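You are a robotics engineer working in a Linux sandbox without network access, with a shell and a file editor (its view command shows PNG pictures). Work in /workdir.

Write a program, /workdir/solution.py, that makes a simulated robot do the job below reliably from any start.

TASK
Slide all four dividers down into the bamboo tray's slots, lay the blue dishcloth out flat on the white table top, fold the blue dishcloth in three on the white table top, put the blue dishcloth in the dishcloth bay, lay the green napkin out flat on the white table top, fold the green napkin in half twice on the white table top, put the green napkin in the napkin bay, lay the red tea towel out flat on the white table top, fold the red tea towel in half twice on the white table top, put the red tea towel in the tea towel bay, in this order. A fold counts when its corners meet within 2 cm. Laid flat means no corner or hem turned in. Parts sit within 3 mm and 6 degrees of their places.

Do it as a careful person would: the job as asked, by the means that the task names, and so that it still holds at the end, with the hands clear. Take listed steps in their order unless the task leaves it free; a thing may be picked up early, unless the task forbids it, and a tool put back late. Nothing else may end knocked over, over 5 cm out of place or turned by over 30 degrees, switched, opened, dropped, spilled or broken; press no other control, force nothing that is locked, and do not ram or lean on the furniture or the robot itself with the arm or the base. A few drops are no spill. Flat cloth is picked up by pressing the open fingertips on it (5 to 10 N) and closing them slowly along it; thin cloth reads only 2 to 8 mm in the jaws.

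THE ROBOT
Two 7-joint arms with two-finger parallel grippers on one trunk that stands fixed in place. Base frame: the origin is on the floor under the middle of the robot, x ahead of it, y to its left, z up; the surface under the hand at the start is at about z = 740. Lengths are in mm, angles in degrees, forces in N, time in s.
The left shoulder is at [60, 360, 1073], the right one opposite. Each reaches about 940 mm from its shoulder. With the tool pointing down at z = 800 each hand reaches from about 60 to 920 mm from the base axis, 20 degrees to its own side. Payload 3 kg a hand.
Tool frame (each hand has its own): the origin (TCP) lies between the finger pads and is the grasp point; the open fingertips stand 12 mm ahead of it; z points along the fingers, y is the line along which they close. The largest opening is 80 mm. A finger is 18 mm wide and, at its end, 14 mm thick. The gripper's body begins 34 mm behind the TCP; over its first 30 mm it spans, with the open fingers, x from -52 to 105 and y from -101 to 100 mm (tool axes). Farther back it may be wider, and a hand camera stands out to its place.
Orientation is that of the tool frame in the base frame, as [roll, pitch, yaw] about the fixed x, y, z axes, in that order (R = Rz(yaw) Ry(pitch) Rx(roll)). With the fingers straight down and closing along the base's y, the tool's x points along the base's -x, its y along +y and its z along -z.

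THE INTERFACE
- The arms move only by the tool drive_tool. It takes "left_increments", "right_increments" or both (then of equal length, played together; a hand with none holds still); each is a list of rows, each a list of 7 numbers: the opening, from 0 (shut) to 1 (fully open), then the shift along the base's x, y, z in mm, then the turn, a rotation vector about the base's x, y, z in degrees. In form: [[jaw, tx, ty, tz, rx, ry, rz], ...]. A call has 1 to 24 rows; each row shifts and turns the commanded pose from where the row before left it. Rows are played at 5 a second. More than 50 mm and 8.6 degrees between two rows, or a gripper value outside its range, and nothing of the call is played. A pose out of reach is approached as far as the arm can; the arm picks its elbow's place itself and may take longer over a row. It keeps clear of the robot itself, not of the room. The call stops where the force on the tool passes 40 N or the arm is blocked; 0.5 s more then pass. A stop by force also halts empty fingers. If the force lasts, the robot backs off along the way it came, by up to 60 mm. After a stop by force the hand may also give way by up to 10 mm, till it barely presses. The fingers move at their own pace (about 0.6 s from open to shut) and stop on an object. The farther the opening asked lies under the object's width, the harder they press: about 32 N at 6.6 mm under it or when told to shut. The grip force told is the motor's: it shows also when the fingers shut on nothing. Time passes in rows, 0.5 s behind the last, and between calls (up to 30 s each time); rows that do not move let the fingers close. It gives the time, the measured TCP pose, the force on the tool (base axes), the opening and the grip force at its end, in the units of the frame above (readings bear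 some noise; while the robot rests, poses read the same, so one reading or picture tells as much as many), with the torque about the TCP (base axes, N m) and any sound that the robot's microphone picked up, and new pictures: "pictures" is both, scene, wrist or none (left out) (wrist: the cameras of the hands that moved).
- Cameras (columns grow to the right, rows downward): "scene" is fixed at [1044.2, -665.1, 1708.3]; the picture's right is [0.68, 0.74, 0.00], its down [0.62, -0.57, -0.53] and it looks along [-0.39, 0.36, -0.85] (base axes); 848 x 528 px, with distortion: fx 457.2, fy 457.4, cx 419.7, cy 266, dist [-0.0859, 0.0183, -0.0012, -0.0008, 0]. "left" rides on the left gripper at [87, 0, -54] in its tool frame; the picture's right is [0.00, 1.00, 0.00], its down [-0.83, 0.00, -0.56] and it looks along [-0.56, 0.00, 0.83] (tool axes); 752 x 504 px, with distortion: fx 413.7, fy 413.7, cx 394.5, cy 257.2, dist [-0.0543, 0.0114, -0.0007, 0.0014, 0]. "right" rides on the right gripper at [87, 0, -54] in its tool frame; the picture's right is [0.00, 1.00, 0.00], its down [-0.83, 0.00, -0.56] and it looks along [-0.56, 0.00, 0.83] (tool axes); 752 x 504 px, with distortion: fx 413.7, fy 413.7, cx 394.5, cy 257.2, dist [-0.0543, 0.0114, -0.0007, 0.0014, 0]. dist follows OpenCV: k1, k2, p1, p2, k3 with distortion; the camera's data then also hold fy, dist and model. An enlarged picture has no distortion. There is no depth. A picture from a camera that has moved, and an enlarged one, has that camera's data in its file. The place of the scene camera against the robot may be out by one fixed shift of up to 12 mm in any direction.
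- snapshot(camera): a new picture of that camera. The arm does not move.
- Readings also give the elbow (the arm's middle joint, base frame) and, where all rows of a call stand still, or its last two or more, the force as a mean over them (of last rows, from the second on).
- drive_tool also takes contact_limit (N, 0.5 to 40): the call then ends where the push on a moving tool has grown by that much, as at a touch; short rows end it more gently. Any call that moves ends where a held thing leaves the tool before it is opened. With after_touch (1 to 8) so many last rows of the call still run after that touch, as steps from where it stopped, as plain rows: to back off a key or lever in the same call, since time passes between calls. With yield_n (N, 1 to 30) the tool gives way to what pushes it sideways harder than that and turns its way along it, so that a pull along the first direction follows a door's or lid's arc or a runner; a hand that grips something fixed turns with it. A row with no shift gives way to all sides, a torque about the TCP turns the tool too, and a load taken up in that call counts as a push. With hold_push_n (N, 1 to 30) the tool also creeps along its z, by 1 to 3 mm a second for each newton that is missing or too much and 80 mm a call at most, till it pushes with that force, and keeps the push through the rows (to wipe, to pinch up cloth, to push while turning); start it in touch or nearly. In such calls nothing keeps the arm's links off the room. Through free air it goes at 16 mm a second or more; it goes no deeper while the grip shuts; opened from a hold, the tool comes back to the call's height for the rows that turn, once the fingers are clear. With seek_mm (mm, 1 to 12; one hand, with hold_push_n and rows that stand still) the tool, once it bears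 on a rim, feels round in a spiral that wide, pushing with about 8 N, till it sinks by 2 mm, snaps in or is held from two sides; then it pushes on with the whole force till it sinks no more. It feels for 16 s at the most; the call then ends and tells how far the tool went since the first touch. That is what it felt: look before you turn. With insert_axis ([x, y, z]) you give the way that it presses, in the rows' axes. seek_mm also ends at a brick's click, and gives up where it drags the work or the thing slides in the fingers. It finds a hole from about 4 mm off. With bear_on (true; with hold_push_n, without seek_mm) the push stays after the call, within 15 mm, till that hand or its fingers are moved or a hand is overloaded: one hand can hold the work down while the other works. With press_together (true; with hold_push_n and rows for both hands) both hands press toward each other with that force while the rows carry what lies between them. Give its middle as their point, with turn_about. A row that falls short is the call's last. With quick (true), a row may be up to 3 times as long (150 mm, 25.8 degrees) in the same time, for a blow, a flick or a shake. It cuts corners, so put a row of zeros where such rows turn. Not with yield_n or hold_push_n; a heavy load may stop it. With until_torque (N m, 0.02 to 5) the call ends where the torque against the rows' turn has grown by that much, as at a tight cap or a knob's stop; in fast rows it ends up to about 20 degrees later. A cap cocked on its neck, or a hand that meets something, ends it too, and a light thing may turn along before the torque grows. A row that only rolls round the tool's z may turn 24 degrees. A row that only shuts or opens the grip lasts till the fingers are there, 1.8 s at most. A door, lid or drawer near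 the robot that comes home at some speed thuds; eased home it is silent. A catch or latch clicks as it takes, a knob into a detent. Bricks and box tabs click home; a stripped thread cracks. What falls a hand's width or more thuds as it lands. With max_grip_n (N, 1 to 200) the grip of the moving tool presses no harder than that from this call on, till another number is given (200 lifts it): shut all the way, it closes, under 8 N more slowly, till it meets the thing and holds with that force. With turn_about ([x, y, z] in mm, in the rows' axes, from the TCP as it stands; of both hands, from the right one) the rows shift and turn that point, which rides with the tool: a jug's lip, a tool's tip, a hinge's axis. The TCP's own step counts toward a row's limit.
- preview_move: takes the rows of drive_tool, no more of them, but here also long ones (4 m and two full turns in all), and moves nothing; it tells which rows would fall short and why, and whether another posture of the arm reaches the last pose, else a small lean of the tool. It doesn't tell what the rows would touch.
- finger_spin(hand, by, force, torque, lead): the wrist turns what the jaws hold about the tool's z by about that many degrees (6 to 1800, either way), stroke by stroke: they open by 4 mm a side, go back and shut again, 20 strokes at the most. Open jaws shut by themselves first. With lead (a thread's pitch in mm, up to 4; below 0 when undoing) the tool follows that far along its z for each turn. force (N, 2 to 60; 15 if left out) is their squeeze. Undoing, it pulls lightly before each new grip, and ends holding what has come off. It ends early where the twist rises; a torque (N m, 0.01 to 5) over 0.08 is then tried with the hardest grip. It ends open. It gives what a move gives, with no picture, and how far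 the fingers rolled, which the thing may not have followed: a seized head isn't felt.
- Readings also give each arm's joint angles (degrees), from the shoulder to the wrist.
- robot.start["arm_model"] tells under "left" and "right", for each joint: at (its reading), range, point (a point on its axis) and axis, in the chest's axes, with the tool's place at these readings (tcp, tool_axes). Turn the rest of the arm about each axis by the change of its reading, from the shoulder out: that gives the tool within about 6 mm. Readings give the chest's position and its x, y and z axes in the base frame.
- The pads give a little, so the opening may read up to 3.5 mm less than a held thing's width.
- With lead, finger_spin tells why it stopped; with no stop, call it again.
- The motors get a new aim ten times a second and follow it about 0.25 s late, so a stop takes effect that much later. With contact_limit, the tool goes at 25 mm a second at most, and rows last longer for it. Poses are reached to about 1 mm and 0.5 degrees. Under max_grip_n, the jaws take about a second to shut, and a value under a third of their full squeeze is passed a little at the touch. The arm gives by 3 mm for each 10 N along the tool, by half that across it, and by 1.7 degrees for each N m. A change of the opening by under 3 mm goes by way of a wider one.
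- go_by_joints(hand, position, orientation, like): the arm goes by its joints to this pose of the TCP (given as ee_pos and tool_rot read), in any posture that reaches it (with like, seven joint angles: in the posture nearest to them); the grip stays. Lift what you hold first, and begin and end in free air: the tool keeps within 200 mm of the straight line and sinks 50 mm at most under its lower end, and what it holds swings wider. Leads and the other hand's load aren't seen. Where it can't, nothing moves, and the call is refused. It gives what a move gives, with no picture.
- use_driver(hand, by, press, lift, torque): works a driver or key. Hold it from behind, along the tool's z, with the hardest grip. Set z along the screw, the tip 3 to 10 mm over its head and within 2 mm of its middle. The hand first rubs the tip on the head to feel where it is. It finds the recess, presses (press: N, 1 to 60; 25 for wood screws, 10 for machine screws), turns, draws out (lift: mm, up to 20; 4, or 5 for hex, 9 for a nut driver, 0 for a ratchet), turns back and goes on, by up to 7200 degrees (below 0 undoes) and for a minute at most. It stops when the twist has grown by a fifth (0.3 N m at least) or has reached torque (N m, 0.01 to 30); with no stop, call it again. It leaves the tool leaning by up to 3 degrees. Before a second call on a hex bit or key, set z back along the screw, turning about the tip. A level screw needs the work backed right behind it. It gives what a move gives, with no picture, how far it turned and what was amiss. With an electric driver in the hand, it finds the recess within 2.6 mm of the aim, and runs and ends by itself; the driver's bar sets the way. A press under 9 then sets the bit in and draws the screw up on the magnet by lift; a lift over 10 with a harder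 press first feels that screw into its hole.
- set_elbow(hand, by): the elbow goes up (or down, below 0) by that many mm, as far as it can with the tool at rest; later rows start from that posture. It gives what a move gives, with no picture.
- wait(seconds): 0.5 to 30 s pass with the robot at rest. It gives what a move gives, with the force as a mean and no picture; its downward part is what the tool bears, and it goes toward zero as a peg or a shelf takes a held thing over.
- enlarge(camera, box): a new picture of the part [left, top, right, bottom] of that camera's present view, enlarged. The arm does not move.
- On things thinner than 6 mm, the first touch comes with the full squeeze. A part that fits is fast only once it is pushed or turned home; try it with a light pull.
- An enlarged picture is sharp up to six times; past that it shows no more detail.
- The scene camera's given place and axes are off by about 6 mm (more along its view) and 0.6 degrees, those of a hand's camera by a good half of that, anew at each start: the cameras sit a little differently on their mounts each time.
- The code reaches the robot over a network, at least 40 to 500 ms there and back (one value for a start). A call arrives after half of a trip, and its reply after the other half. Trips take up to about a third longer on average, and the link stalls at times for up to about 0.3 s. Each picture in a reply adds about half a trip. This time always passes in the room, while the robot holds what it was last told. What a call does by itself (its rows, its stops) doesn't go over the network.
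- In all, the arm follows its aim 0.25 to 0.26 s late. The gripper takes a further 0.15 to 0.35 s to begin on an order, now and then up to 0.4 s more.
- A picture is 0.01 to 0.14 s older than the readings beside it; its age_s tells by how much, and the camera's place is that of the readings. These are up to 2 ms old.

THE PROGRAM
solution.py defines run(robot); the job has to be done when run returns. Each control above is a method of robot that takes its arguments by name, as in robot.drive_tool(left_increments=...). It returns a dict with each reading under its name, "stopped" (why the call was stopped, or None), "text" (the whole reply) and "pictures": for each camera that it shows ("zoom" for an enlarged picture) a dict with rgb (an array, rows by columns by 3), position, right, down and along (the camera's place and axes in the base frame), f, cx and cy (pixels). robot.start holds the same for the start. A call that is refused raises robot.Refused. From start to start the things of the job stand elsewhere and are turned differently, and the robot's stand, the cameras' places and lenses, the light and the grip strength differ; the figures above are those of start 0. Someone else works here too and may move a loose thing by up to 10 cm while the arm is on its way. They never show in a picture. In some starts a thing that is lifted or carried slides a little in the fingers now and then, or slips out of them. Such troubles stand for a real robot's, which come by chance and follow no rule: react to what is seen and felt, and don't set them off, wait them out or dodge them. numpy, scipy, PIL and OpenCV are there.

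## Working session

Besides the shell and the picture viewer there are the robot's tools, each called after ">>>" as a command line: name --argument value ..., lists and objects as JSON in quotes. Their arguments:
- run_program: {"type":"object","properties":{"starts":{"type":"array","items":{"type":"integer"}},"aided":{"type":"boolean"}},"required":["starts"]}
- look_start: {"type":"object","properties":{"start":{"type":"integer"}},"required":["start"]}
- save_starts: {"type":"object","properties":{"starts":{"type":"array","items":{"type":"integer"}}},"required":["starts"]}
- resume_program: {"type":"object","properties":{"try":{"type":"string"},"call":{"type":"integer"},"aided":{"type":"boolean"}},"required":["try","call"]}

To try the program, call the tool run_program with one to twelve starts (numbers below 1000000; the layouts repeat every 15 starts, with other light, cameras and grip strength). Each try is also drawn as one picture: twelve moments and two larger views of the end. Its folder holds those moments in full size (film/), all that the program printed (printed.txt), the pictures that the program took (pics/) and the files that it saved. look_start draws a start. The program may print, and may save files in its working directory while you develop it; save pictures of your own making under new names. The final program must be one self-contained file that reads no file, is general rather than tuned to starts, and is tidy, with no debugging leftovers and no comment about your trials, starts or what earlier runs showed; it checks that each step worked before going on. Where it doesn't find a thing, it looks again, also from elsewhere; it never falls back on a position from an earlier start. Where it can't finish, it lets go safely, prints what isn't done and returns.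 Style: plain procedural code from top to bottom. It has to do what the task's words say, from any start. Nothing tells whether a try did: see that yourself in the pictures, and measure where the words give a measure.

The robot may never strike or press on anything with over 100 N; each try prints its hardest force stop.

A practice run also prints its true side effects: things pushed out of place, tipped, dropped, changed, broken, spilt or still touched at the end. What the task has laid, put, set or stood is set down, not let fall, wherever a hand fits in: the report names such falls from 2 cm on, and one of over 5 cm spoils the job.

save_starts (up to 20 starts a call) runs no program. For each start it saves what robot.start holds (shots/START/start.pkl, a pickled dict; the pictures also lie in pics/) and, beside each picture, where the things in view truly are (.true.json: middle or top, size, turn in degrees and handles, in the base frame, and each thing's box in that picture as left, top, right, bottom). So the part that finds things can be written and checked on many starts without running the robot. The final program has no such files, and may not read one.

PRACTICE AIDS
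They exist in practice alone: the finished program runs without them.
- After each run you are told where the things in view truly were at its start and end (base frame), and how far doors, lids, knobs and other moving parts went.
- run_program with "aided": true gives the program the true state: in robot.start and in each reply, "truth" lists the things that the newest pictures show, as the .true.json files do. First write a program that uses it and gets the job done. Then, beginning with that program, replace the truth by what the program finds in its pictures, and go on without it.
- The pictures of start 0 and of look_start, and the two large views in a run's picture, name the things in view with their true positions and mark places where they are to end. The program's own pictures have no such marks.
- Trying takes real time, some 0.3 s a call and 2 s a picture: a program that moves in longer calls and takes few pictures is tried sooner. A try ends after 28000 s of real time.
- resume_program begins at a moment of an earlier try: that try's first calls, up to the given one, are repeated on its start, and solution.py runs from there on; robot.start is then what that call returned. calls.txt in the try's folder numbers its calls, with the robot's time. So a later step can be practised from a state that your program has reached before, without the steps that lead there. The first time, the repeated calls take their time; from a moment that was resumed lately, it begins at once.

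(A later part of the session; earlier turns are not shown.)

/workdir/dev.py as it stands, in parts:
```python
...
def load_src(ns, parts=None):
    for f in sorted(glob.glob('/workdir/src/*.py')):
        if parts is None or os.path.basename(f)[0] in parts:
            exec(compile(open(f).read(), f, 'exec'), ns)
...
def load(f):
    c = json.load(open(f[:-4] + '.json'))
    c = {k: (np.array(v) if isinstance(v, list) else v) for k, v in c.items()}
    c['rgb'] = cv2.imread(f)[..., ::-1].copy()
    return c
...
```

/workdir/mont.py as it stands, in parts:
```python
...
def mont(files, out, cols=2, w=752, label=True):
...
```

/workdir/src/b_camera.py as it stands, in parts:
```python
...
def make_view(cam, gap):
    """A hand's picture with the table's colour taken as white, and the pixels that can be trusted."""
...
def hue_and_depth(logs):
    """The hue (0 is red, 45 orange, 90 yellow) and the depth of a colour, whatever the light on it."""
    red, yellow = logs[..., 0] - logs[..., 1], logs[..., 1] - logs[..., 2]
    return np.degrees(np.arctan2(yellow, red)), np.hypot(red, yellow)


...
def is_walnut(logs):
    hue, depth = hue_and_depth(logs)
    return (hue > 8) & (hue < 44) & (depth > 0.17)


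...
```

>>> run_program --starts '[32,33,34,35,36,37,38,39,41,42,43,44]'

```text
start 32: the program ran to its end; ended at 352 s after 154 calls; force stops 0; side effects: none; picture: runs/009_start32/film.png
truly, at the start (base frame, mm): tray divider middle [552.0, -233.0, 760.0], turned -100.0 degrees; tray divider middle [643.0, -226.0, 760.0], turned -91.0 degrees; tray divider middle [706.0, -232.0, 760.0], turned -77.0 degrees; tray divider middle [844.0, -189.0, 760.0], turned 68.0 degrees; blue dishcloth middle [557.0, 93.0, 754.0]; white table top top [820.0, -200.0, 740.0], turned -90.0 degrees; dishcloth bay top [575.0, -555.0, 745.0], turned -90.0 degrees; green napkin middle [814.0, 87.0, 755.0]; napkin bay top [725.0, -555.0, 745.0], turned -90.0 degrees; red tea towel middle [684.0, 306.0, 759.0]; tea towel bay top [902.0, -555.0, 745.0], turned -90.0 degrees; bamboo drawer tray middle [752.0, -555.0, 763.0], turned -90.0 degrees
truly, at the end (base frame, mm): tray divider middle [511.0, -554.0, 765.0], turned -90.0 degrees; tray divider middle [638.0, -554.0, 765.0], turned -90.0 degrees; tray divider middle [811.0, -553.0, 765.0], turned -90.0 degrees; tray divider middle [991.0, -553.0, 765.0], turned 90.0 degrees; blue dishcloth middle [557.0, 93.0, 754.0]; white table top top [820.0, -200.0, 740.0], turned -90.0 degrees; dishcloth bay top [574.0, -553.0, 745.0], turned -90.0 degrees; green napkin middle [814.0, 87.0, 755.0]; napkin bay top [724.0, -553.0, 745.0], turned -90.0 degrees; red tea towel middle [684.0, 306.0, 759.0]; tea towel bay top [901.0, -552.0, 745.0], turned -90.0 degrees

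start 33: the program ran to its end; ended at 730 s after 304 calls; force stops 0; side effects: none; picture: runs/009_start33/film.png
truly, at the start (base frame, mm): tray divider middle [541.0, -120.0, 760.0], turned -78.0 degrees; tray divider middle [614.0, -92.0, 760.0], turned -92.0 degrees; tray divider middle [669.0, -19.0, 760.0], turned 87.0 degrees; tray divider middle [838.0, -93.0, 760.0], turned -64.0 degrees; blue dishcloth middle [570.0, 202.0, 756.0]; white table top top [820.0, -100.0, 740.0], turned -90.0 degrees; dishcloth bay top [575.0, -455.0, 745.0], turned -90.0 degrees; green napkin middle [791.0, 194.0, 757.0]; napkin bay top [725.0, -455.0, 745.0], turned -90.0 degrees; red tea towel middle [697.0, 456.0, 760.0]; tea towel bay top [902.0, -455.0, 745.0], turned -90.0 degrees; bamboo drawer tray middle [752.0, -455.0, 763.0], turned -90.0 degrees
truly, at the end (base frame, mm): tray divider middle [541.0, -120.0, 760.0], turned -78.0 degrees; tray divider middle [504.0, -455.0, 765.0], turned -90.0 degrees; tray divider middle [630.0, -454.0, 765.0], turned 90.0 degrees; tray divider middle [798.0, -398.0, 791.0], turned -89.0 degrees; blue dishcloth middle [570.0, 202.0, 756.0]; white table top top [820.0, -100.0, 740.0], turned -90.0 degrees; dishcloth bay top [567.0, -454.0, 745.0], turned -90.0 degrees; green napkin middle [791.0, 194.0, 757.0]; napkin bay top [717.0, -453.0, 745.0], turned -90.0 degrees; red tea towel middle [697.0, 456.0, 760.0]; tea towel bay top [893.0, -452.0, 745.0], turned -90.0 degrees

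start 34: the program ran to its end; ended at 601 s after 276 calls; force stops 1, the hardest at 40 N; side effects: none; picture: runs/009_start34/film.png
truly, at the start (base frame, mm): tray divider middle [543.0, -125.0, 760.0], turned 101.0 degrees; tray divider middle [653.0, -8.0, 760.0], turned -85.0 degrees; tray divider middle [880.0, -132.0, 760.0], turned 75.0 degrees; tray divider middle [764.0, -117.0, 760.0], turned -99.0 degrees; blue dishcloth middle [558.0, 220.0, 754.0]; white table top top [820.0, -100.0, 740.0], turned -90.0 degrees; dishcloth bay top [575.0, -455.0, 745.0], turned -90.0 degrees; green napkin middle [827.0, 188.0, 755.0]; napkin bay top [725.0, -455.0, 745.0], turned -90.0 degrees; red tea towel middle [676.0, 466.0, 760.0]; tea towel bay top [902.0, -455.0, 745.0], turned -90.0 degrees
truly, at the end (base frame, mm): tray divider middle [509.0, -453.0, 765.0], turned 90.0 degrees; tray divider middle [636.0, -453.0, 765.0], turned -90.0 degrees; tray divider middle [990.0, -453.0, 765.0], turned 90.0 degrees; tray divider middle [810.0, -453.0, 765.0], turned -90.0 degrees; blue dishcloth middle [558.0, 220.0, 754.0]; white table top top [820.0, -100.0, 740.0], turned -90.0 degrees; dishcloth bay top [573.0, -453.0, 745.0], turned -90.0 degrees; green napkin middle [827.0, 188.0, 755.0]; napkin bay top [723.0, -453.0, 745.0], turned -90.0 degrees; red tea towel middle [676.0, 466.0, 760.0]; tea towel bay top [899.0, -453.0, 745.0], turned -90.0 degrees

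start 35: the program ran to its end; ended at 405 s after 174 calls; force stops 0; side effects: none; picture: runs/009_start35/film.png
truly, at the start (base frame, mm): tray divider middle [511.0, -106.0, 760.0], turned -91.0 degrees; tray divider middle [818.0, -99.0, 760.0], turned 80.0 degrees; tray divider middle [674.0, -126.0, 760.0], turned -80.0 degrees; tray divider middle [758.0, -97.0, 760.0], turned -88.0 degrees; blue dishcloth middle [561.0, 207.0, 754.0]; white table top top [820.0, -100.0, 740.0], turned -90.0 degrees; dishcloth bay top [575.0, -455.0, 745.0], turned -90.0 degrees; green napkin middle [839.0, 221.0, 756.0]; napkin bay top [725.0, -455.0, 745.0], turned -90.0 degrees; red tea towel middle [704.0, 440.0, 760.0]; tea towel bay top [902.0, -455.0, 745.0], turned -90.0 degrees; bamboo drawer tray middle [752.0, -455.0, 763.0], turned -90.0 degrees
truly, at the end (base frame, mm): tray divider middle [991.0, -450.0, 765.0], turned -89.0 degrees; tray divider middle [811.0, -452.0, 765.0], turned 91.0 degrees; tray divider middle [511.0, -456.0, 765.0], turned -89.0 degrees; tray divider middle [638.0, -455.0, 765.0], turned -89.0 degrees; blue dishcloth middle [561.0, 207.0, 754.0]; white table top top [820.0, -100.0, 740.0], turned -90.0 degrees; dishcloth bay top [574.0, -455.0, 745.0], turned -89.0 degrees; green napkin middle [839.0, 221.0, 756.0]; napkin bay top [724.0, -453.0, 745.0], turned -89.0 degrees; red tea towel middle [704.0, 440.0, 760.0]; tea towel bay top [901.0, -451.0, 745.0], turned -89.0 degrees

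start 36: the program ran to its end; ended at 328 s after 156 calls; force stops 0; side effects: none; picture: runs/009_start36/film.png
truly, at the start (base frame, mm): tray divider middle [546.0, -111.0, 760.0], turned -90.0 degrees; tray divider middle [592.0, -90.0, 760.0], turned -86.0 degrees; tray divider middle [672.0, -117.0, 760.0], turned 106.0 degrees; tray divider middle [787.0, -122.0, 760.0], turned 94.0 degrees; blue dishcloth middle [570.0, 202.0, 756.0]; white table top top [820.0, -100.0, 740.0], turned -90.0 degrees; dishcloth bay top [575.0, -455.0, 745.0], turned -90.0 degrees; green napkin middle [791.0, 194.0, 757.0]; napkin bay top [725.0, -455.0, 745.0], turned -90.0 degrees; red tea towel middle [682.0, 435.0, 761.0]; tea towel bay top [902.0, -455.0, 745.0], turned -90.0 degrees; bamboo drawer tray middle [752.0, -455.0, 763.0], turned -90.0 degrees
truly, at the end (base frame, mm): tray divider middle [511.0, -454.0, 765.0], turned -90.0 degrees; tray divider middle [639.0, -454.0, 765.0], turned -90.0 degrees; tray divider middle [812.0, -453.0, 765.0], turned 90.0 degrees; tray divider middle [992.0, -453.0, 765.0], turned 90.0 degrees; blue dishcloth middle [570.0, 202.0, 756.0]; white table top top [820.0, -100.0, 740.0], turned -90.0 degrees; dishcloth bay top [575.0, -453.0, 745.0], turned -90.0 degrees; green napkin middle [791.0, 194.0, 757.0]; napkin bay top [725.0, -453.0, 745.0], turned -90.0 degrees; red tea towel middle [682.0, 435.0, 761.0]; tea towel bay top [902.0, -453.0, 745.0], turned -90.0 degrees

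start 37: the program ran to its end; ended at 386 s after 154 calls; force stops 0; side effects: none; picture: runs/009_start37/film.png
truly, at the start (base frame, mm): tray divider middle [542.0, -163.0, 760.0], turned -100.0 degrees; tray divider middle [637.0, -81.0, 760.0], turned -93.0 degrees; tray divider middle [835.0, -141.0, 760.0], turned -89.0 degrees; tray divider middle [715.0, -115.0, 760.0], turned -91.0 degrees; blue dishcloth middle [554.0, 134.0, 755.0]; white table top top [820.0, -150.0, 740.0], turned -90.0 degrees; dishcloth bay top [575.0, -505.0, 745.0], turned -90.0 degrees; green napkin middle [803.0, 166.0, 759.0]; napkin bay top [725.0, -505.0, 745.0], turned -90.0 degrees; red tea towel middle [648.0, 387.0, 761.0]; tea towel bay top [902.0, -505.0, 745.0], turned -90.0 degrees
truly, at the end (base frame, mm): tray divider middle [512.0, -505.0, 765.0], turned -89.0 degrees; tray divider middle [639.0, -504.0, 765.0], turned -89.0 degrees; tray divider middle [992.0, -499.0, 765.0], turned -89.0 degrees; tray divider middle [812.0, -501.0, 765.0], turned -89.0 degrees; blue dishcloth middle [554.0, 134.0, 755.0]; white table top top [820.0, -150.0, 740.0], turned -90.0 degrees; dishcloth bay top [576.0, -504.0, 745.0], turned -89.0 degrees; green napkin middle [803.0, 166.0, 759.0]; napkin bay top [725.0, -502.0, 745.0], turned -89.0 degrees; red tea towel middle [648.0, 387.0, 761.0]; tea towel bay top [902.0, -500.0, 745.0], turned -89.0 degrees

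start 38: the program ran to its end; ended at 311 s after 120 calls; force stops 0; side effects: none; picture: runs/009_start38/film.png
truly, at the start (base frame, mm): tray divider middle [537.0, -195.0, 760.0], turned -102.0 degrees; tray divider middle [627.0, -202.0, 760.0], turned -96.0 degrees; tray divider middle [675.0, -210.0, 760.0], turned -90.0 degrees; tray divider middle [869.0, -225.0, 760.0], turned -109.0 degrees; blue dishcloth middle [570.0, 102.0, 756.0]; white table top top [820.0, -200.0, 740.0], turned -90.0 degrees; dishcloth bay top [575.0, -555.0, 745.0], turned -90.0 degrees; green napkin middle [791.0, 94.0, 757.0]; napkin bay top [725.0, -555.0, 745.0], turned -90.0 degrees; red tea towel middle [736.0, 334.0, 761.0]; tea towel bay top [902.0, -555.0, 745.0], turned -90.0 degrees; bamboo drawer tray middle [752.0, -555.0, 763.0], turned -90.0 degrees
truly, at the end (base frame, mm): tray divider middle [509.0, -558.0, 765.0], turned -90.0 degrees; tray divider middle [636.0, -558.0, 765.0], turned -90.0 degrees; tray divider middle [810.0, -557.0, 765.0], turned -90.0 degrees; tray divider middle [990.0, -556.0, 765.0], turned -90.0 degrees; blue dishcloth middle [570.0, 102.0, 756.0]; white table top top [820.0, -200.0, 740.0], turned -90.0 degrees; dishcloth bay top [573.0, -557.0, 745.0], turned -90.0 degrees; green napkin middle [791.0, 94.0, 757.0]; napkin bay top [723.0, -557.0, 745.0], turned -90.0 degrees; red tea towel middle [736.0, 334.0, 761.0]; tea towel bay top [900.0, -556.0, 745.0], turned -90.0 degrees

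start 39: the program ran to its end; ended at 858 s after 344 calls; force stops 0; side effects: none; picture: runs/009_start39/film.png
truly, at the start (base frame, mm): tray divider middle [658.0, -6.0, 760.0], turned 97.0 degrees; tray divider middle [600.0, -85.0, 760.0], turned -89.0 degrees; tray divider middle [865.0, -127.0, 760.0], turned 106.0 degrees; tray divider middle [730.0, -85.0, 760.0], turned -93.0 degrees; blue dishcloth middle [555.0, 194.0, 754.0]; white table top top [820.0, -100.0, 740.0], turned -90.0 degrees; dishcloth bay top [575.0, -455.0, 745.0], turned -90.0 degrees; green napkin middle [791.0, 194.0, 757.0]; napkin bay top [725.0, -455.0, 745.0], turned -90.0 degrees; red tea towel middle [705.0, 430.0, 760.0]; tea towel bay top [902.0, -455.0, 745.0], turned -90.0 degrees; bamboo drawer tray middle [752.0, -455.0, 763.0], turned -90.0 degrees
truly, at the end (base frame, mm): tray divider middle [599.0, -362.0, 780.0], turned 91.0 degrees; tray divider middle [505.0, -455.0, 765.0], turned -89.0 degrees; tray divider middle [806.0, -451.0, 765.0], turned 91.0 degrees; tray divider middle [633.0, -454.0, 765.0], turned -89.0 degrees; blue dishcloth middle [555.0, 194.0, 754.0]; white table top top [820.0, -100.0, 740.0], turned -90.0 degrees; dishcloth bay top [569.0, -454.0, 745.0], turned -89.0 degrees; green napkin middle [791.0, 194.0, 757.0]; napkin bay top [719.0, -452.0, 745.0], turned -89.0 degrees; red tea towel middle [705.0, 430.0, 760.0]; tea towel bay top [896.0, -449.0, 745.0], turned -89.0 degrees

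start 41: the program ran to its end; ended at 336 s after 151 calls; force stops 0; side effects: none; picture: runs/009_start41/film.png
truly, at the start (base frame, mm): tray divider middle [757.0, -124.0, 760.0], turned -69.0 degrees; tray divider middle [559.0, -124.0, 760.0], turned 106.0 degrees; tray divider middle [675.0, -110.0, 760.0], turned -90.0 degrees; tray divider middle [643.0, -96.0, 760.0], turned -91.0 degrees; blue dishcloth middle [570.0, 202.0, 756.0]; white table top top [820.0, -100.0, 740.0], turned -90.0 degrees; dishcloth bay top [575.0, -455.0, 745.0], turned -90.0 degrees; green napkin middle [791.0, 194.0, 757.0]; napkin bay top [725.0, -455.0, 745.0], turned -90.0 degrees; red tea towel middle [743.0, 432.0, 761.0]; tea towel bay top [902.0, -455.0, 745.0], turned -90.0 degrees; bamboo drawer tray middle [752.0, -455.0, 763.0], turned -90.0 degrees
truly, at the end (base frame, mm): tray divider middle [990.0, -451.0, 765.0], turned -90.0 degrees; tray divider middle [510.0, -453.0, 765.0], turned 90.0 degrees; tray divider middle [637.0, -453.0, 765.0], turned -90.0 degrees; tray divider middle [810.0, -452.0, 765.0], turned 90.0 degrees; blue dishcloth middle [570.0, 202.0, 755.0]; white table top top [820.0, -100.0, 740.0], turned -90.0 degrees; dishcloth bay top [573.0, -453.0, 745.0], turned -90.0 degrees; green napkin middle [776.0, 187.0, 755.0]; napkin bay top [723.0, -452.0, 745.0], turned -90.0 degrees; red tea towel middle [743.0, 432.0, 761.0]; tea towel bay top [900.0, -451.0, 745.0], turned -90.0 degrees

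start 42: the program ran to its end; ended at 233 s after 114 calls; force stops 0; side effects: none; picture: runs/009_start42/film.png
truly, at the start (base frame, mm): tray divider middle [561.0, -186.0, 760.0], turned -83.0 degrees; tray divider middle [617.0, -148.0, 760.0], turned -91.0 degrees; tray divider middle [664.0, -155.0, 760.0], turned -95.0 degrees; tray divider middle [851.0, -221.0, 760.0], turned -108.0 degrees; blue dishcloth middle [554.0, 93.0, 755.0]; white table top top [820.0, -200.0, 740.0], turned -90.0 degrees; dishcloth bay top [575.0, -555.0, 745.0], turned -90.0 degrees; green napkin middle [811.0, 87.0, 756.0]; napkin bay top [725.0, -555.0, 745.0], turned -90.0 degrees; red tea towel middle [661.0, 354.0, 760.0]; tea towel bay top [902.0, -555.0, 745.0], turned -90.0 degrees
truly, at the end (base frame, mm): tray divider middle [510.0, -551.0, 765.0], turned -90.0 degrees; tray divider middle [638.0, -552.0, 765.0], turned -90.0 degrees; tray divider middle [811.0, -553.0, 765.0], turned -90.0 degrees; tray divider middle [991.0, -554.0, 765.0], turned -90.0 degrees; blue dishcloth middle [554.0, 93.0, 755.0]; white table top top [820.0, -200.0, 740.0], turned -90.0 degrees; dishcloth bay top [574.0, -552.0, 745.0], turned -90.0 degrees; green napkin middle [811.0, 87.0, 756.0]; napkin bay top [724.0, -552.0, 745.0], turned -90.0 degrees; red tea towel middle [661.0, 354.0, 760.0]; tea towel bay top [900.0, -553.0, 745.0], turned -90.0 degrees

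start 43: the program ran to its end; ended at 508 s after 257 calls; force stops 0; side effects: wl divider2 on the floor; picture: runs/009_start43/film.png
truly, at the start (base frame, mm): tray divider middle [510.0, -120.0, 760.0], turned -90.0 degrees; tray divider middle [598.0, -109.0, 760.0], turned 68.0 degrees; tray divider middle [475.0, -126.0, 760.0], turned -92.0 degrees; tray divider middle [700.0, -131.0, 760.0], turned -91.0 degrees; blue dishcloth middle [585.0, 197.0, 755.0]; white table top top [820.0, -100.0, 740.0], turned -90.0 degrees; dishcloth bay top [575.0, -455.0, 745.0], turned -90.0 degrees; green napkin middle [835.0, 185.0, 758.0]; napkin bay top [725.0, -455.0, 745.0], turned -90.0 degrees; red tea towel middle [695.0, 436.0, 759.0]; tea towel bay top [902.0, -455.0, 745.0], turned -90.0 degrees; bamboo drawer tray middle [752.0, -455.0, 763.0], turned -90.0 degrees
truly, at the end (base frame, mm): tray divider middle [506.0, -454.0, 765.0], turned -90.0 degrees; tray divider middle [633.0, -454.0, 765.0], turned 90.0 degrees; tray divider middle [341.0, -132.0, 6.0], turned -76.0 degrees; tray divider middle [806.0, -454.0, 765.0], turned -90.0 degrees; blue dishcloth middle [585.0, 197.0, 755.0]; white table top top [820.0, -100.0, 740.0], turned -90.0 degrees; dishcloth bay top [569.0, -454.0, 745.0], turned -90.0 degrees; green napkin middle [835.0, 185.0, 758.0]; napkin bay top [719.0, -454.0, 745.0], turned -90.0 degrees; red tea towel middle [695.0, 436.0, 759.0]; tea towel bay top [896.0, -454.0, 745.0], turned -90.0 degrees

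start 44: the program ran to its end; ended at 587 s after 259 calls; force stops 0; side effects: none; picture: runs/009_start44/film.png
truly, at the start (base frame, mm): tray divider middle [502.0, -123.0, 760.0], turned -88.0 degrees; tray divider middle [639.0, -80.0, 760.0], turned -67.0 degrees; tray divider middle [867.0, -73.0, 760.0], turned -89.0 degrees; tray divider middle [770.0, -101.0, 760.0], turned -83.0 degrees; blue dishcloth middle [570.0, 202.0, 756.0]; white table top top [820.0, -100.0, 740.0], turned -90.0 degrees; dishcloth bay top [575.0, -455.0, 745.0], turned -90.0 degrees; green napkin middle [816.0, 187.0, 756.0]; napkin bay top [725.0, -455.0, 745.0], turned -90.0 degrees; red tea towel middle [675.0, 426.0, 759.0]; tea towel bay top [902.0, -455.0, 745.0], turned -90.0 degrees
truly, at the end (base frame, mm): tray divider middle [502.0, -123.0, 760.0], turned -88.0 degrees; tray divider middle [509.0, -450.0, 765.0], turned -91.0 degrees; tray divider middle [809.0, -456.0, 765.0], turned -91.0 degrees; tray divider middle [636.0, -452.0, 765.0], turned -91.0 degrees; blue dishcloth middle [570.0, 202.0, 756.0]; white table top top [820.0, -100.0, 740.0], turned -90.0 degrees; dishcloth bay top [572.0, -451.0, 745.0], turned -91.0 degrees; green napkin middle [816.0, 187.0, 756.0]; napkin bay top [722.0, -454.0, 745.0], turned -91.0 degrees; red tea towel middle [675.0, 426.0, 759.0]; tea towel bay top [899.0, -457.0, 745.0], turned -91.0 degrees
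```

```bash
cd /workdir; for d in runs/009_start*; do echo "== ${d##*start}"; grep -v "\] tray\|\] pick\|calibrated\|\] loose" $d/notes.txt | cut -c1-130 | head -24; done
```

```text
== 32
[18] insert 0 [-7.6 -8.7  0.6] [-3.91  0.81] 11.7
[27] TEST DROP 0.1 15
[36] strays [[649.2, -257.8, 768.3, 96.3, 9.3, 98.2], [652.4, -255.4, 780.1, 96.4, 9.5, -41.3]]
[38] closer [[649.2, -257.4, 768.7, 96.3, 9.3, 97.8]]
[38] rescue True 11.0 60 64.25360735535796 [ 655.75 -316.2   781.2 ]
[38] spot [ 587.  -200.2  760.   111.     0.     0. ]
[41] gripped 40.6 [-0.45  1.1  -0.4 ]
[45] handover 12.0 40.7 [-3.0, -0.9, 0.3]
[65] insert 1 [-12.  -18.1  -1.7] [-3.34  1.01] 11.9
[78] insert 2 [-10.1 -14.   20.5] [-3.01  1.55] 11.9
[95] insert 2 [-10.3 -14.3   0.1] [-2.68  0.34] 12.1
[97] fetch [ 845.99 -187.88   68.31] 0 -60
[122] insert 3 [ -9.  -11.4  21.6] [-4.08 -2.03] 11.8
[139] insert 3 [-10.2 -15.3  -0.7] [-3.14 -0.39] 11.9
[148] done True 25.761387036
[152] left 353 [-2.25  0.19 -0.46 -0.52  0.47 -0.1 ]
== 33
[11] strays []
[22] insert 0 [ -9.6 -14.1  -0.4] [-4.52  0.61] 11.9
[39] strays [[649.2, -229.6, 791.5, 91.6, 12.8, -0.6]]
[41] closer [[649.8, -240.4, 793.1, 91.6, 13.4, -1.1]]
[41] rescue False 11.0 0 34.79751544089217 [ 649.76 -240.37  807.7 ]
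[41] spot [662.   -89.49 760.    90.     0.     0.  ]
[44] gripped 11.5 [-0.46  1.07 -2.1 ]
[55] strays []
[69] strays []
[78] strays [[540.9, -120.7, 758.7, 102.1, 0.4, 0.6]]
[80] closer []
[91] insert 1 [ -9.7 -10.6  18.5] [-4.97  1.05] 12.1
[101] strays []
[112] insert 1 [-10.3 -12.4  20.2] [-4.46  0.58] 11.8
[137] strays []
[151] strays [[540.8, -120.2, 757.3, 102.1, 0.3, 0.4]]
[153] closer []
[164] insert 1 [-3.1 -4.1 26.9] [-4.61  1.59] 11.8
[179] strays [[541.0, -121.2, 758.9, 102.2, 0.5, 0.5]]
[181] closer []
[192] insert 1 [-12.9 -14.7  -1. ] [-4.39 -0.1 ] 11.7
[194] fetch [839.41 -93.72 115.71] 14 0
[221] strays []
[228] TEST DROP 0.85 0
== 34
[14] TEST DROP 1.0 0
[23] strays [[542.8, -431.9, 777.5, 98.5, -8.6, 70.8], [554.6, -430.3, 793.6, 98.6, -8.3, -4.2]]
[25] closer [[543.6, -431.7, 773.7, 98.5, -8.8, 87.4]]
[25] rescue True 10.770400173917437 45 63.49710644027033 [ 550.21 -475.72  767.77]
[25] spot [530.   -90.46 760.    90.     0.     0.  ]
[28] gripped 40.6 [ 0.79  0.02 -1.37]
[32] handover 11.5 40.7 [-0.9, -1.8, 3.6]
[52] insert 0 [-12.6 -15.4  -0.3] [-2.82 -0.11] 11.9
[57]    again [-2.51 11.08  0.    0.33  0.    0.  ] 53
[64] strays [[763.2, -117.9, 756.8, 80.8, 0.3, -0.2], [651.9, -8.4, 755.2, 94.7, 0.2, -0.2]]
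[66] closer [[762.9, -119.1, 758.7, 80.8, 0.5, -0.3]]
[66] rescue False 11.0 0 34.21015880261045 [ 762.86 -119.14  773.19]
[66] spot [635.   -85.25 760.    90.     0.     0.  ]
[69] gripped 11.7 [-0.56 -0.96  0.01]
[90] strays [[638.2, -81.7, 758.3, 90.7, 0.4, 0.3], [653.4, -6.9, 757.4, 93.8, 0.2, -0.5]]
[92] closer [[638.0, -81.6, 759.1, 90.7, 0.5, -0.9]]
[92] rescue False 11.0 0 34.66389608275484 [638.02 -81.65 773.68]
[92] spot [630.   -90.29 760.    90.     0.     0.  ]
[95] gripped 0.0 [ 0.28  1.35 20.72]
[102] strays [[617.4, -81.7, 744.8, 91.2, 0.8, 96.1], [623.8, -82.8, 764.4, 90.6, -1.0, -34.3], [608.3, -82.3, 760.6, 91.3, 0.9, 1
[104] closer [[618.0, -82.0, 745.3, 91.0, 0.4, 94.7], [613.9, -83.0, 758.2, 91.0, -0.0, 221.7]]
[104] rescue True 0.0 60 63.83835054604341 [ 619.04 -141.96  753.5 ]
[115] insert 1 [-10.1 -14.6  -0.2] [-3.77  0.75] 11.6
[117] fetch [ 876.93 -136.97   75.21] 6 -120
== 35
[14] TEST DROP 0.85 0
[23] strays []
[34] insert 0 [ -9.5 -11.5  21. ] [-3.49  0.28] 12.4
[44] strays [[471.5, -402.1, 749.0, 98.9, 0.9, 78.8], [476.6, -398.8, 761.8, 99.0, 1.3, -30.3], [483.4, -415.8, 776.6, 98.9, 1.2, 
[46] closer [[471.6, -401.3, 747.9, 99.0, 1.1, 83.9]]
[46] rescue True 1.4999999999999991 60 64.04034803965295 [ 481.06 -460.59  758.5 ]
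[46] spot [560.   -94.42 760.   102.     0.     0.  ]
[49] gripped 41.1 [ 1.64  0.29 -0.4 ]
[53] handover 11.8 40.6 [-0.2, 1.9, 0.0]
[66] strays []
[77] insert 0 [-10.5 -15.8   1.4] [-4.   -0.57] 11.7
[90] insert 1 [-10.8 -14.1  -0.2] [-3.65  0.48] 11.6
[92] fetch [818.48 -98.41  80.57] 0 -60
[109] strays []
[120] insert 2 [-12.3 -18.1  -0.4] [-3.4   0.46] 11.6
[128] strays [[560.1, -94.0, 759.5, 102.2, -0.0, 0.4]]
[130] closer []
[159] insert 3 [-10.4 -15.7  -0.2] [-3.02 -0.12] 11.8
[168] done True 40.48048641
[172] left 298 [-0.59 -2.06 -4.13 -0.16  0.27 -0.38]
== 36
[18] insert 0 [ -8.7 -10.7  20.4] [-4.12  0.58] 11.7
[35] insert 0 [-10.2 -15.8   0.9] [-3.78  0.97] 11.7
[48] insert 1 [-10.7 -16.3   0.3] [-4.    0.29] 11.7
[57] TEST DROP 0.85 35
[66] strays [[788.7, -408.8, 780.3, 91.0, -9.9, 111.6], [787.6, -122.0, 757.8, 93.8, 0.1, -1.9]]
[68] closer [[787.6, -409.4, 782.1, 90.4, -8.9, 113.4]]
[68] rescue True 11.0 60 64.39468438703592 [ 788.03 -468.71  780.5 ]
[68] spot [665.   -84.17 760.    90.     0.     0.  ]
[71] gripped 40.1 [ 0.67 -1.39  1.  ]
[75] handover 12.7 40.0 [-0.1, 2.4, 0.1]
[99] strays [[716.1, -215.9, 790.3, 89.4, 11.7, -0.3]]
[101] closer [[716.3, -214.9, 789.8, 89.4, 11.8, -0.8]]
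[101] rescue False 11.0 0 34.57397470983659 [ 716.33 -214.92  804.38]
[101] spot [660.   -89.22 760.    90.     0.     0.  ]
[104] gripped 11.9 [ 0.07 -0.38 -1.98]
[122] insert 2 [ -9.8 -15.4   1.3] [-4.17  1.35] 11.6
[141] insert 3 [ -9.2 -13.7   0.5] [-4.59  1.22] 11.7
[150] done True 35.693493988
[154] left 290 [ 0.57 -2.28 -3.98 -0.5  -0.51  0.35]
== 37
[14] TEST DROP 0.1 20
[23] strays [[580.0, -196.4, 745.9, 100.2, -0.1, 93.8], [587.2, -191.7, 772.6, 100.2, -0.2, -19.3], [572.7, -186.0, 764.8, 100.2, 
[25] closer [[580.2, -195.7, 745.6, 100.1, -0.3, 97.6]]
[25] rescue True 11.0 75 64.22856083861359 [ 593.35 -269.54  753.5 ]
[25] spot [ 552.   -156.41  760.    102.      0.      0.  ]
[28] gripped 40.5 [ 1.65 -1.36  0.  ]
[32] handover 11.8 40.5 [-1.0, 0.8, 0.5]
[52] insert 0 [ -9.9 -15.   -0.3] [-5.71 -1.33] 11.5
[65] insert 1 [-7.5 -7.7 20.4] [-5.69  1.53] 11.9
[82] insert 1 [-10.2 -10.4  22. ] [-4.46  0.93] 11.8
[99] insert 1 [ -8.9 -12.2  -0.3] [-4.51  0.63] 11.5
[112] insert 2 [-10.2 -15.    1.5] [-4.97 -0.36] 11.5
[114] fetch [ 836.78 -140.73   91.16] 6 -40
[139] insert 3 [ -9.1 -13.2  -1.6] [-2.74  0.21] 11.7
[148] done True 24.498055762
[152] left 337 [ 1.92 -3.92  6.87 -0.85 -0.48 -0.01]
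== 38
[18] insert 0 [ -8.6 -13.4   0.7] [-4.02 -0.18] 11.8
[27] TEST DROP 1.0 35
[36] strays [[690.2, -554.7, 775.8, 96.0, -7.8, 112.5], [682.6, -561.3, 789.8, 95.9, -7.7, 14.2]]
[38] closer [[690.3, -554.9, 775.9, 96.1, -7.7, 113.6]]
[38] rescue True 11.0 60 64.37550554153802 [ 696.55 -613.99  775.62]
[38] spot [ 562.   -195.43  760.    102.      0.      0.  ]
[41] gripped 40.5 [ 3.15  2.59 -0.92]
[45] handover 11.7 40.5 [-0.7, 3.0, -1.0]
[65] insert 1 [-10.8 -15.    0.8] [-4.48 -0.13] 11.6
[78] insert 2 [ -7.5 -11.3  -0.6] [-2.97  0.8 ] 11.8
[80] fetch [ 870.03 -226.     71.01] 0 -100
[105] insert 3 [-10.5 -16.8   0.2] [-3.3   2.06] 11.6
[114] done True 20.798096076
[118] left 314 [ 2.24  0.42  5.43 -0.55 -0.11 -0.2 ]
== 39
[21] strays [[622.7, -83.3, 744.9, 92.3, 0.2, 92.8], [626.4, -83.4, 756.2, 92.3, 0.1, -42.7]]
[23] closer [[622.5, -83.0, 744.5, 92.4, 0.2, 90.1]]
[23] rescue True 7.943831667570006 90 63.01754583971134 [ 626.21 -172.96  753.5 ]
[23] spot [ 587.   -100.89  760.    111.      0.      0.  ]
[26] gripped 40.5 [1.09 5.76 0.4 ]
[30] handover 11.8 40.5 [0.7, -0.1, -1.5]
[50] insert 0 [-13.2 -18.4  -0.2] [-3.94  0.31] 11.5
[59] TEST DROP 0.1 35
[79] strays []
[90] insert 1 [-11.4 -16.1   1.5] [-3.89 -0.85] 11.6
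[98] strays [[603.0, -362.8, 780.1, 90.2, -11.7, 85.8], [609.6, -365.4, 798.0, 90.0, -10.4, -26.5]]
[100] closer [[603.3, -362.7, 780.0, 90.3, -11.8, 88.5]]
[100] rescue True 0.0 60 63.29195000353261 [ 603.53 -421.47  768.27]
[100] fetch [ 866.63 -126.14  105.91] 22 0
[112] strays [[602.9, -362.6, 780.0, 90.2, -11.6, 82.3], [612.4, -365.5, 799.7, 89.9, -10.0, -15.1]]
[114] closer [[603.2, -362.5, 779.6, 90.3, -11.7, 86.5]]
[114] rescue True 0.0 60 63.6492553091711 [ 603.44 -421.24  768.64]
[125] insert 2 [ -8.8 -11.1  21. ] [-4.06  0.3 ] 11.9
[135] strays [[602.6, -361.4, 779.6, 90.6, -11.8, 92.3], [609.3, -364.3, 801.3, 90.1, -9.9, -23.4]]
[137] closer [[602.6, -361.4, 779.6, 90.6, -11.6, 92.9]]
[137] rescue True 0.0 60 63.55202419765484 [ 603.18 -420.19  768.58]
[148] insert 2 [-2.3 -4.1  6.2] [-5.14  1.45] 11.3
[158] strays [[599.4, -363.2, 779.5, 90.4, -11.6, 81.8], [608.8, -373.8, 796.1, 89.9, -9.7, -13.8]]
[160] closer [[599.8, -362.7, 779.1, 90.4, -11.6, 91.2]]
== 41
[18] insert 0 [-13.1 -17.2   1. ] [-3.97  1.32] 11.9
[27] TEST DROP 0.6 35
[36] strays [[640.9, -319.9, 790.1, 91.6, -15.5, 81.5]]
[38] closer [[641.0, -319.9, 790.5, 91.6, -15.7, 87.1]]
[38] rescue True 11.0 60 63.55162211034336 [ 642.63 -377.66  775.37]
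[38] spot [560.   -94.75 760.   102.     0.     0.  ]
[41] gripped 40.7 [-0.33  0.56 -0.27]
[45] handover 0.0 43.7 [-6.4, 4.4, 7.4]
[60] insert 1 [-10.4 -12.5  -1.4] [-3.01  0.75] 11.9
[71] strays [[608.1, 96.2, 749.1, 32.5, -0.9, 89.6]]
[73] closer [[608.6, 95.4, 750.4, 32.5, -0.8, 90.2]]
[73] rescue True 11.0 60 63.04715966757205 [557.96  63.13 753.5 ]
[73] spot [600.   -88.62 760.    90.     0.     0.  ]
[76] gripped 40.9 [-0.26 -0.83  0.9 ]
[80] handover 12.1 40.8 [0.6, -0.1, 0.0]
[100] insert 2 [-11.7 -17.1  -0.6] [-3.41  1.75] 11.7
[119] insert 3 [ -7.7 -12.7   3.6] [-3.31  0.44] 11.9
[136] insert 3 [ -9.8 -14.6   2.3] [-4.37 -0.52] 11.6
[145] done True 37.976472309
[149] left 308 [ 0.43 -4.44 -0.76 -0.34 -0.11 -0.23]
== 42
[14] TEST DROP 0.6 0
[23] strays [[537.4, -430.2, 800.7, 98.1, -15.1, -1.1]]
[25] closer [[534.9, -412.0, 805.7, 97.7, -16.1, -2.1]]
[25] rescue False 11.0 0 35.50310152711913 [ 534.93 -412.01  820.41]
[25] spot [ 537.   -199.93  760.     93.      0.      0.  ]
[28] gripped 12.1 [ 0.47 -1.49  1.19]
[46] insert 0 [ -8.6 -11.3   1.5] [-4.6  -0.72] 11.7
[59] insert 1 [-11.3 -16.3   0. ] [-2.59  1.65] 11.6
[72] insert 2 [-11.3 -17.4   0.4] [-2.06  0.45] 11.4
[74] fetch [ 851.38 -222.38   71.57] 0 -60
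[99] insert 3 [-11.2 -16.6   1. ] [-4.3   0.47] 11.5
[108] done True 17.333874074
[112] left 334 [-2.85 -2.33  5.18 -0.8  -0.18  0.55]
== 43
[21] strays []
[32] insert 0 [ -8.8 -12.2   0. ] [-3.09 -0.29] 11.6
[41] TEST DROP 0.35 0
[50] strays [[611.9, -220.0, 790.7, 95.3, 12.3, 1.5]]
[52] closer [[612.0, -220.2, 790.4, 95.1, 12.3, 0.1]]
[52] rescue False 11.0 0 34.063631067365634 [ 611.96 -220.18  804.9 ]
[52] spot [540.   -90.19 760.    93.     0.     0.  ]
[55] gripped 11.7 [-0.16  0.08 -0.1 ]
[63] strays [[612.8, -220.0, 790.0, 96.2, 12.8, 2.0]]
[65] closer [[613.2, -220.0, 790.2, 96.1, 12.5, -0.0]]
[65] rescue False 11.0 0 34.00941532613782 [ 613.23 -220.01  804.74]
[65] spot [560.   -93.83 760.   102.     0.     0.  ]
[68] gripped 11.9 [-0.73  0.31  0.16]
[76] strays [[612.3, -216.0, 789.9, 97.1, 12.6, 1.6]]
[78] closer [[612.3, -216.1, 789.9, 97.0, 12.4, 1.4]]
[78] rescue False 11.0 0 34.99935039959279 [ 612.27 -216.08  804.56]
[78] spot [560.   -94.23 760.   102.     0.     0.  ]
[81] gripped 11.8 [0.03 0.58 0.44]
[92] strays []
[103] insert 1 [-12.6 -19.6  -0.8] [-5.36  0.74] 11.9
[116] insert 2 [-10.5 -16.9   0.9] [-3.7   0.69] 11.7
[124] strays []
[130] strays []
[136] strays []
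== 44
[11] strays []
[14]    again [-3.52  6.83  0.   -0.05  0.    0.  ] 51
[21] strays []
[32] insert 0 [-10.1 -15.9   0.8] [-4.22 -0.48] 11.8
[45] insert 1 [ -9.5 -13.9   0.3] [-4.63  0.91] 11.7
[47] fetch [867.46 -75.01  90.41] 16 -120
[59] strays []
[62]    again [-1.84  8.44  0.    0.18  0.    0.  ] 51
[69] strays []
[76] TEST DROP 1.0 -15
[85] strays [[830.5, -425.2, 780.5, 97.5, -10.4, 110.8]]
[87] closer [[828.1, -426.2, 782.5, 96.0, -8.4, 111.9]]
[87] rescue True 11.0 60 64.51413155477442 [ 834.31 -485.22  780.97]
[87] spot [670.   -81.13 760.    90.     0.     0.  ]
[90] gripped 40.1 [ 1.99 -0.98 -2.37]
[94] handover 12.4 40.1 [-1.3, 1.3, -0.3]
[107] strays []
[118] insert 2 [-10.4 -14.8  -0.7] [-3.59  1.14] 11.7
[126] strays []
[132] strays []
[138] strays []
[144] strays []
[150] strays []
[156] strays []
```

```bash
cd /workdir && sed -n '12,16p;55,60p' runs/009_start43/calls.log | cut -c1-260; head -8 runs/009_start43/notes.txt | cut -c1-200; cat > t3.py <<'E'
import dev, cv2, numpy as np, glob, mont
dev.load_src(globals(),'abc')
ims=[]
for s,k in ((33,6),(33,7),(44,6),(44,7),(35,6),(35,7)):
    fs=sorted(glob.glob(f'runs/009_start{s}/pics/*_right.png'))
    v=make_view(dev.load(fs[k]),80); L=v['logs']
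    hue,sat=hue_and_depth(L)
    c=cv2.applyColorMap(np.uint8(np.clip(hue/80*255,0,255)),cv2.COLORMAP_JET); c[sat<0.17]=255
    w=v['rgb'][...,::-1].copy(); w[is_walnut(L)]=(255,0,0)
    ims+= [v['rgb'][...,::-1].copy(), c, w]
mont.mont(ims,'tmp/m.png',6,320)
E
python3 t3.py
```

```text
12 real 59 sim 27.9 drive_tool rows 2 {} | r [473.2, -125.4, 774.8] [179.4, 0.0, -92.2] f [-1.0, 0.5, 0.4] w 18.7
13 real 62 sim 29.1 drive_tool rows 1 {} | r [473.0, -125.3, 774.7] [179.4, 0.0, -92.2] f [0.01, 0.13, 0.48] w 11.9
14 real 65 sim 30.2 drive_tool rows 3 {} | r [472.9, -124.8, 843.8] [179.4, 0.0, -92.2] f [0.1, 0.5, -0.1] w 0.0
15 real 68 sim 31.3 drive_tool rows 2 {} | r [472.8, -124.5, 876.5] [179.8, 0.2, -92.1] f [-1.6, -0.6, 0.1] w 0.0 || heard: thud / stopped in row 2 (right hand): the held thing left the tool; the commanded pose is now the measured one
16 real 72 sim 32.6 drive_tool rows 3 {'pictures': 'wrist', 'quick': True} | r [537.3, -104.9, 1085.8] [179.8, -22.2, -90.3] f [-0.6, 0.0, -0.2] w 79.8
55 real 220 sim 105.2 drive_tool rows 1 {} | r [611.8, -220.1, 804.8] [180.0, 0.0, -84.8] f [0.24, -0.26, -0.11] w 11.7
56 real 223 sim 107.2 drive_tool rows 5 {} | r [611.2, -220.8, 890.6] [180.0, 0.0, -84.8] f [-0.5, 0.1, 0.7] w 0.0 || stopped in row 5 (right hand): the held thing left the tool; the commanded pose is now the measured one
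57 real 225 sim 108.6 drive_tool rows 2 {} | r [611.2, -220.9, 900.8] [180.0, 0.0, -84.8] f [-0.8, -0.4, -0.3] w 27.9
58 real 229 sim 109.7 drive_tool rows 3 {'pictures': 'wrist', 'quick': True} | r [539.1, -105.8, 1088.3] [-179.6, -22.1, -90.4] f [-0.1, -0.2, -0.5] w 79.3
59 real 233 sim 111.3 drive_tool rows 3 {'pictures': 'wrist', 'quick': True} | r [758.9, -174.2, 1101.3] [179.7, -10.5, -89.7] f [0.6, 0.1, 0.4] w 79.3
60 real 239 sim 113.7 drive_tool rows 3 {'pictures': 'wrist', 'quick': True} | r [750.9, -391.6, 1067.0] [-179.9, -34.2, -89.9] f [0.7, 0.2, 0.7] w 79.3
[5] calibrated [ 751.42 -454.88  740.     -0.12    0.      0.  ] 406 [-2.03 -1.82  0.51 -0.01 -0.05  0.07] [np.float32(0.30901277), np.float32(0.0075579276)] 460.0
[7] loose [[597.2, -108.0, 68.4], [699.2, -130.7, 89.2], [508.7, -119.5, 89.6], [474.2, -125.1, 87.9]]
[8] tray [ 751.1  -454.51   -0.11] 128
[9] pick [ 473.67 -125.26   87.74] 61 29 22 5 5
[17] loose [[597.4, -107.6, 68.4], [508.8, -119.2, 89.6], [699.7, -130.3, 89.1]]
[18] tray [ 751.4  -454.94   -0.12] 125
[21] strays []
[22] tray [ 751.49 -454.07   -0.09] 128
```

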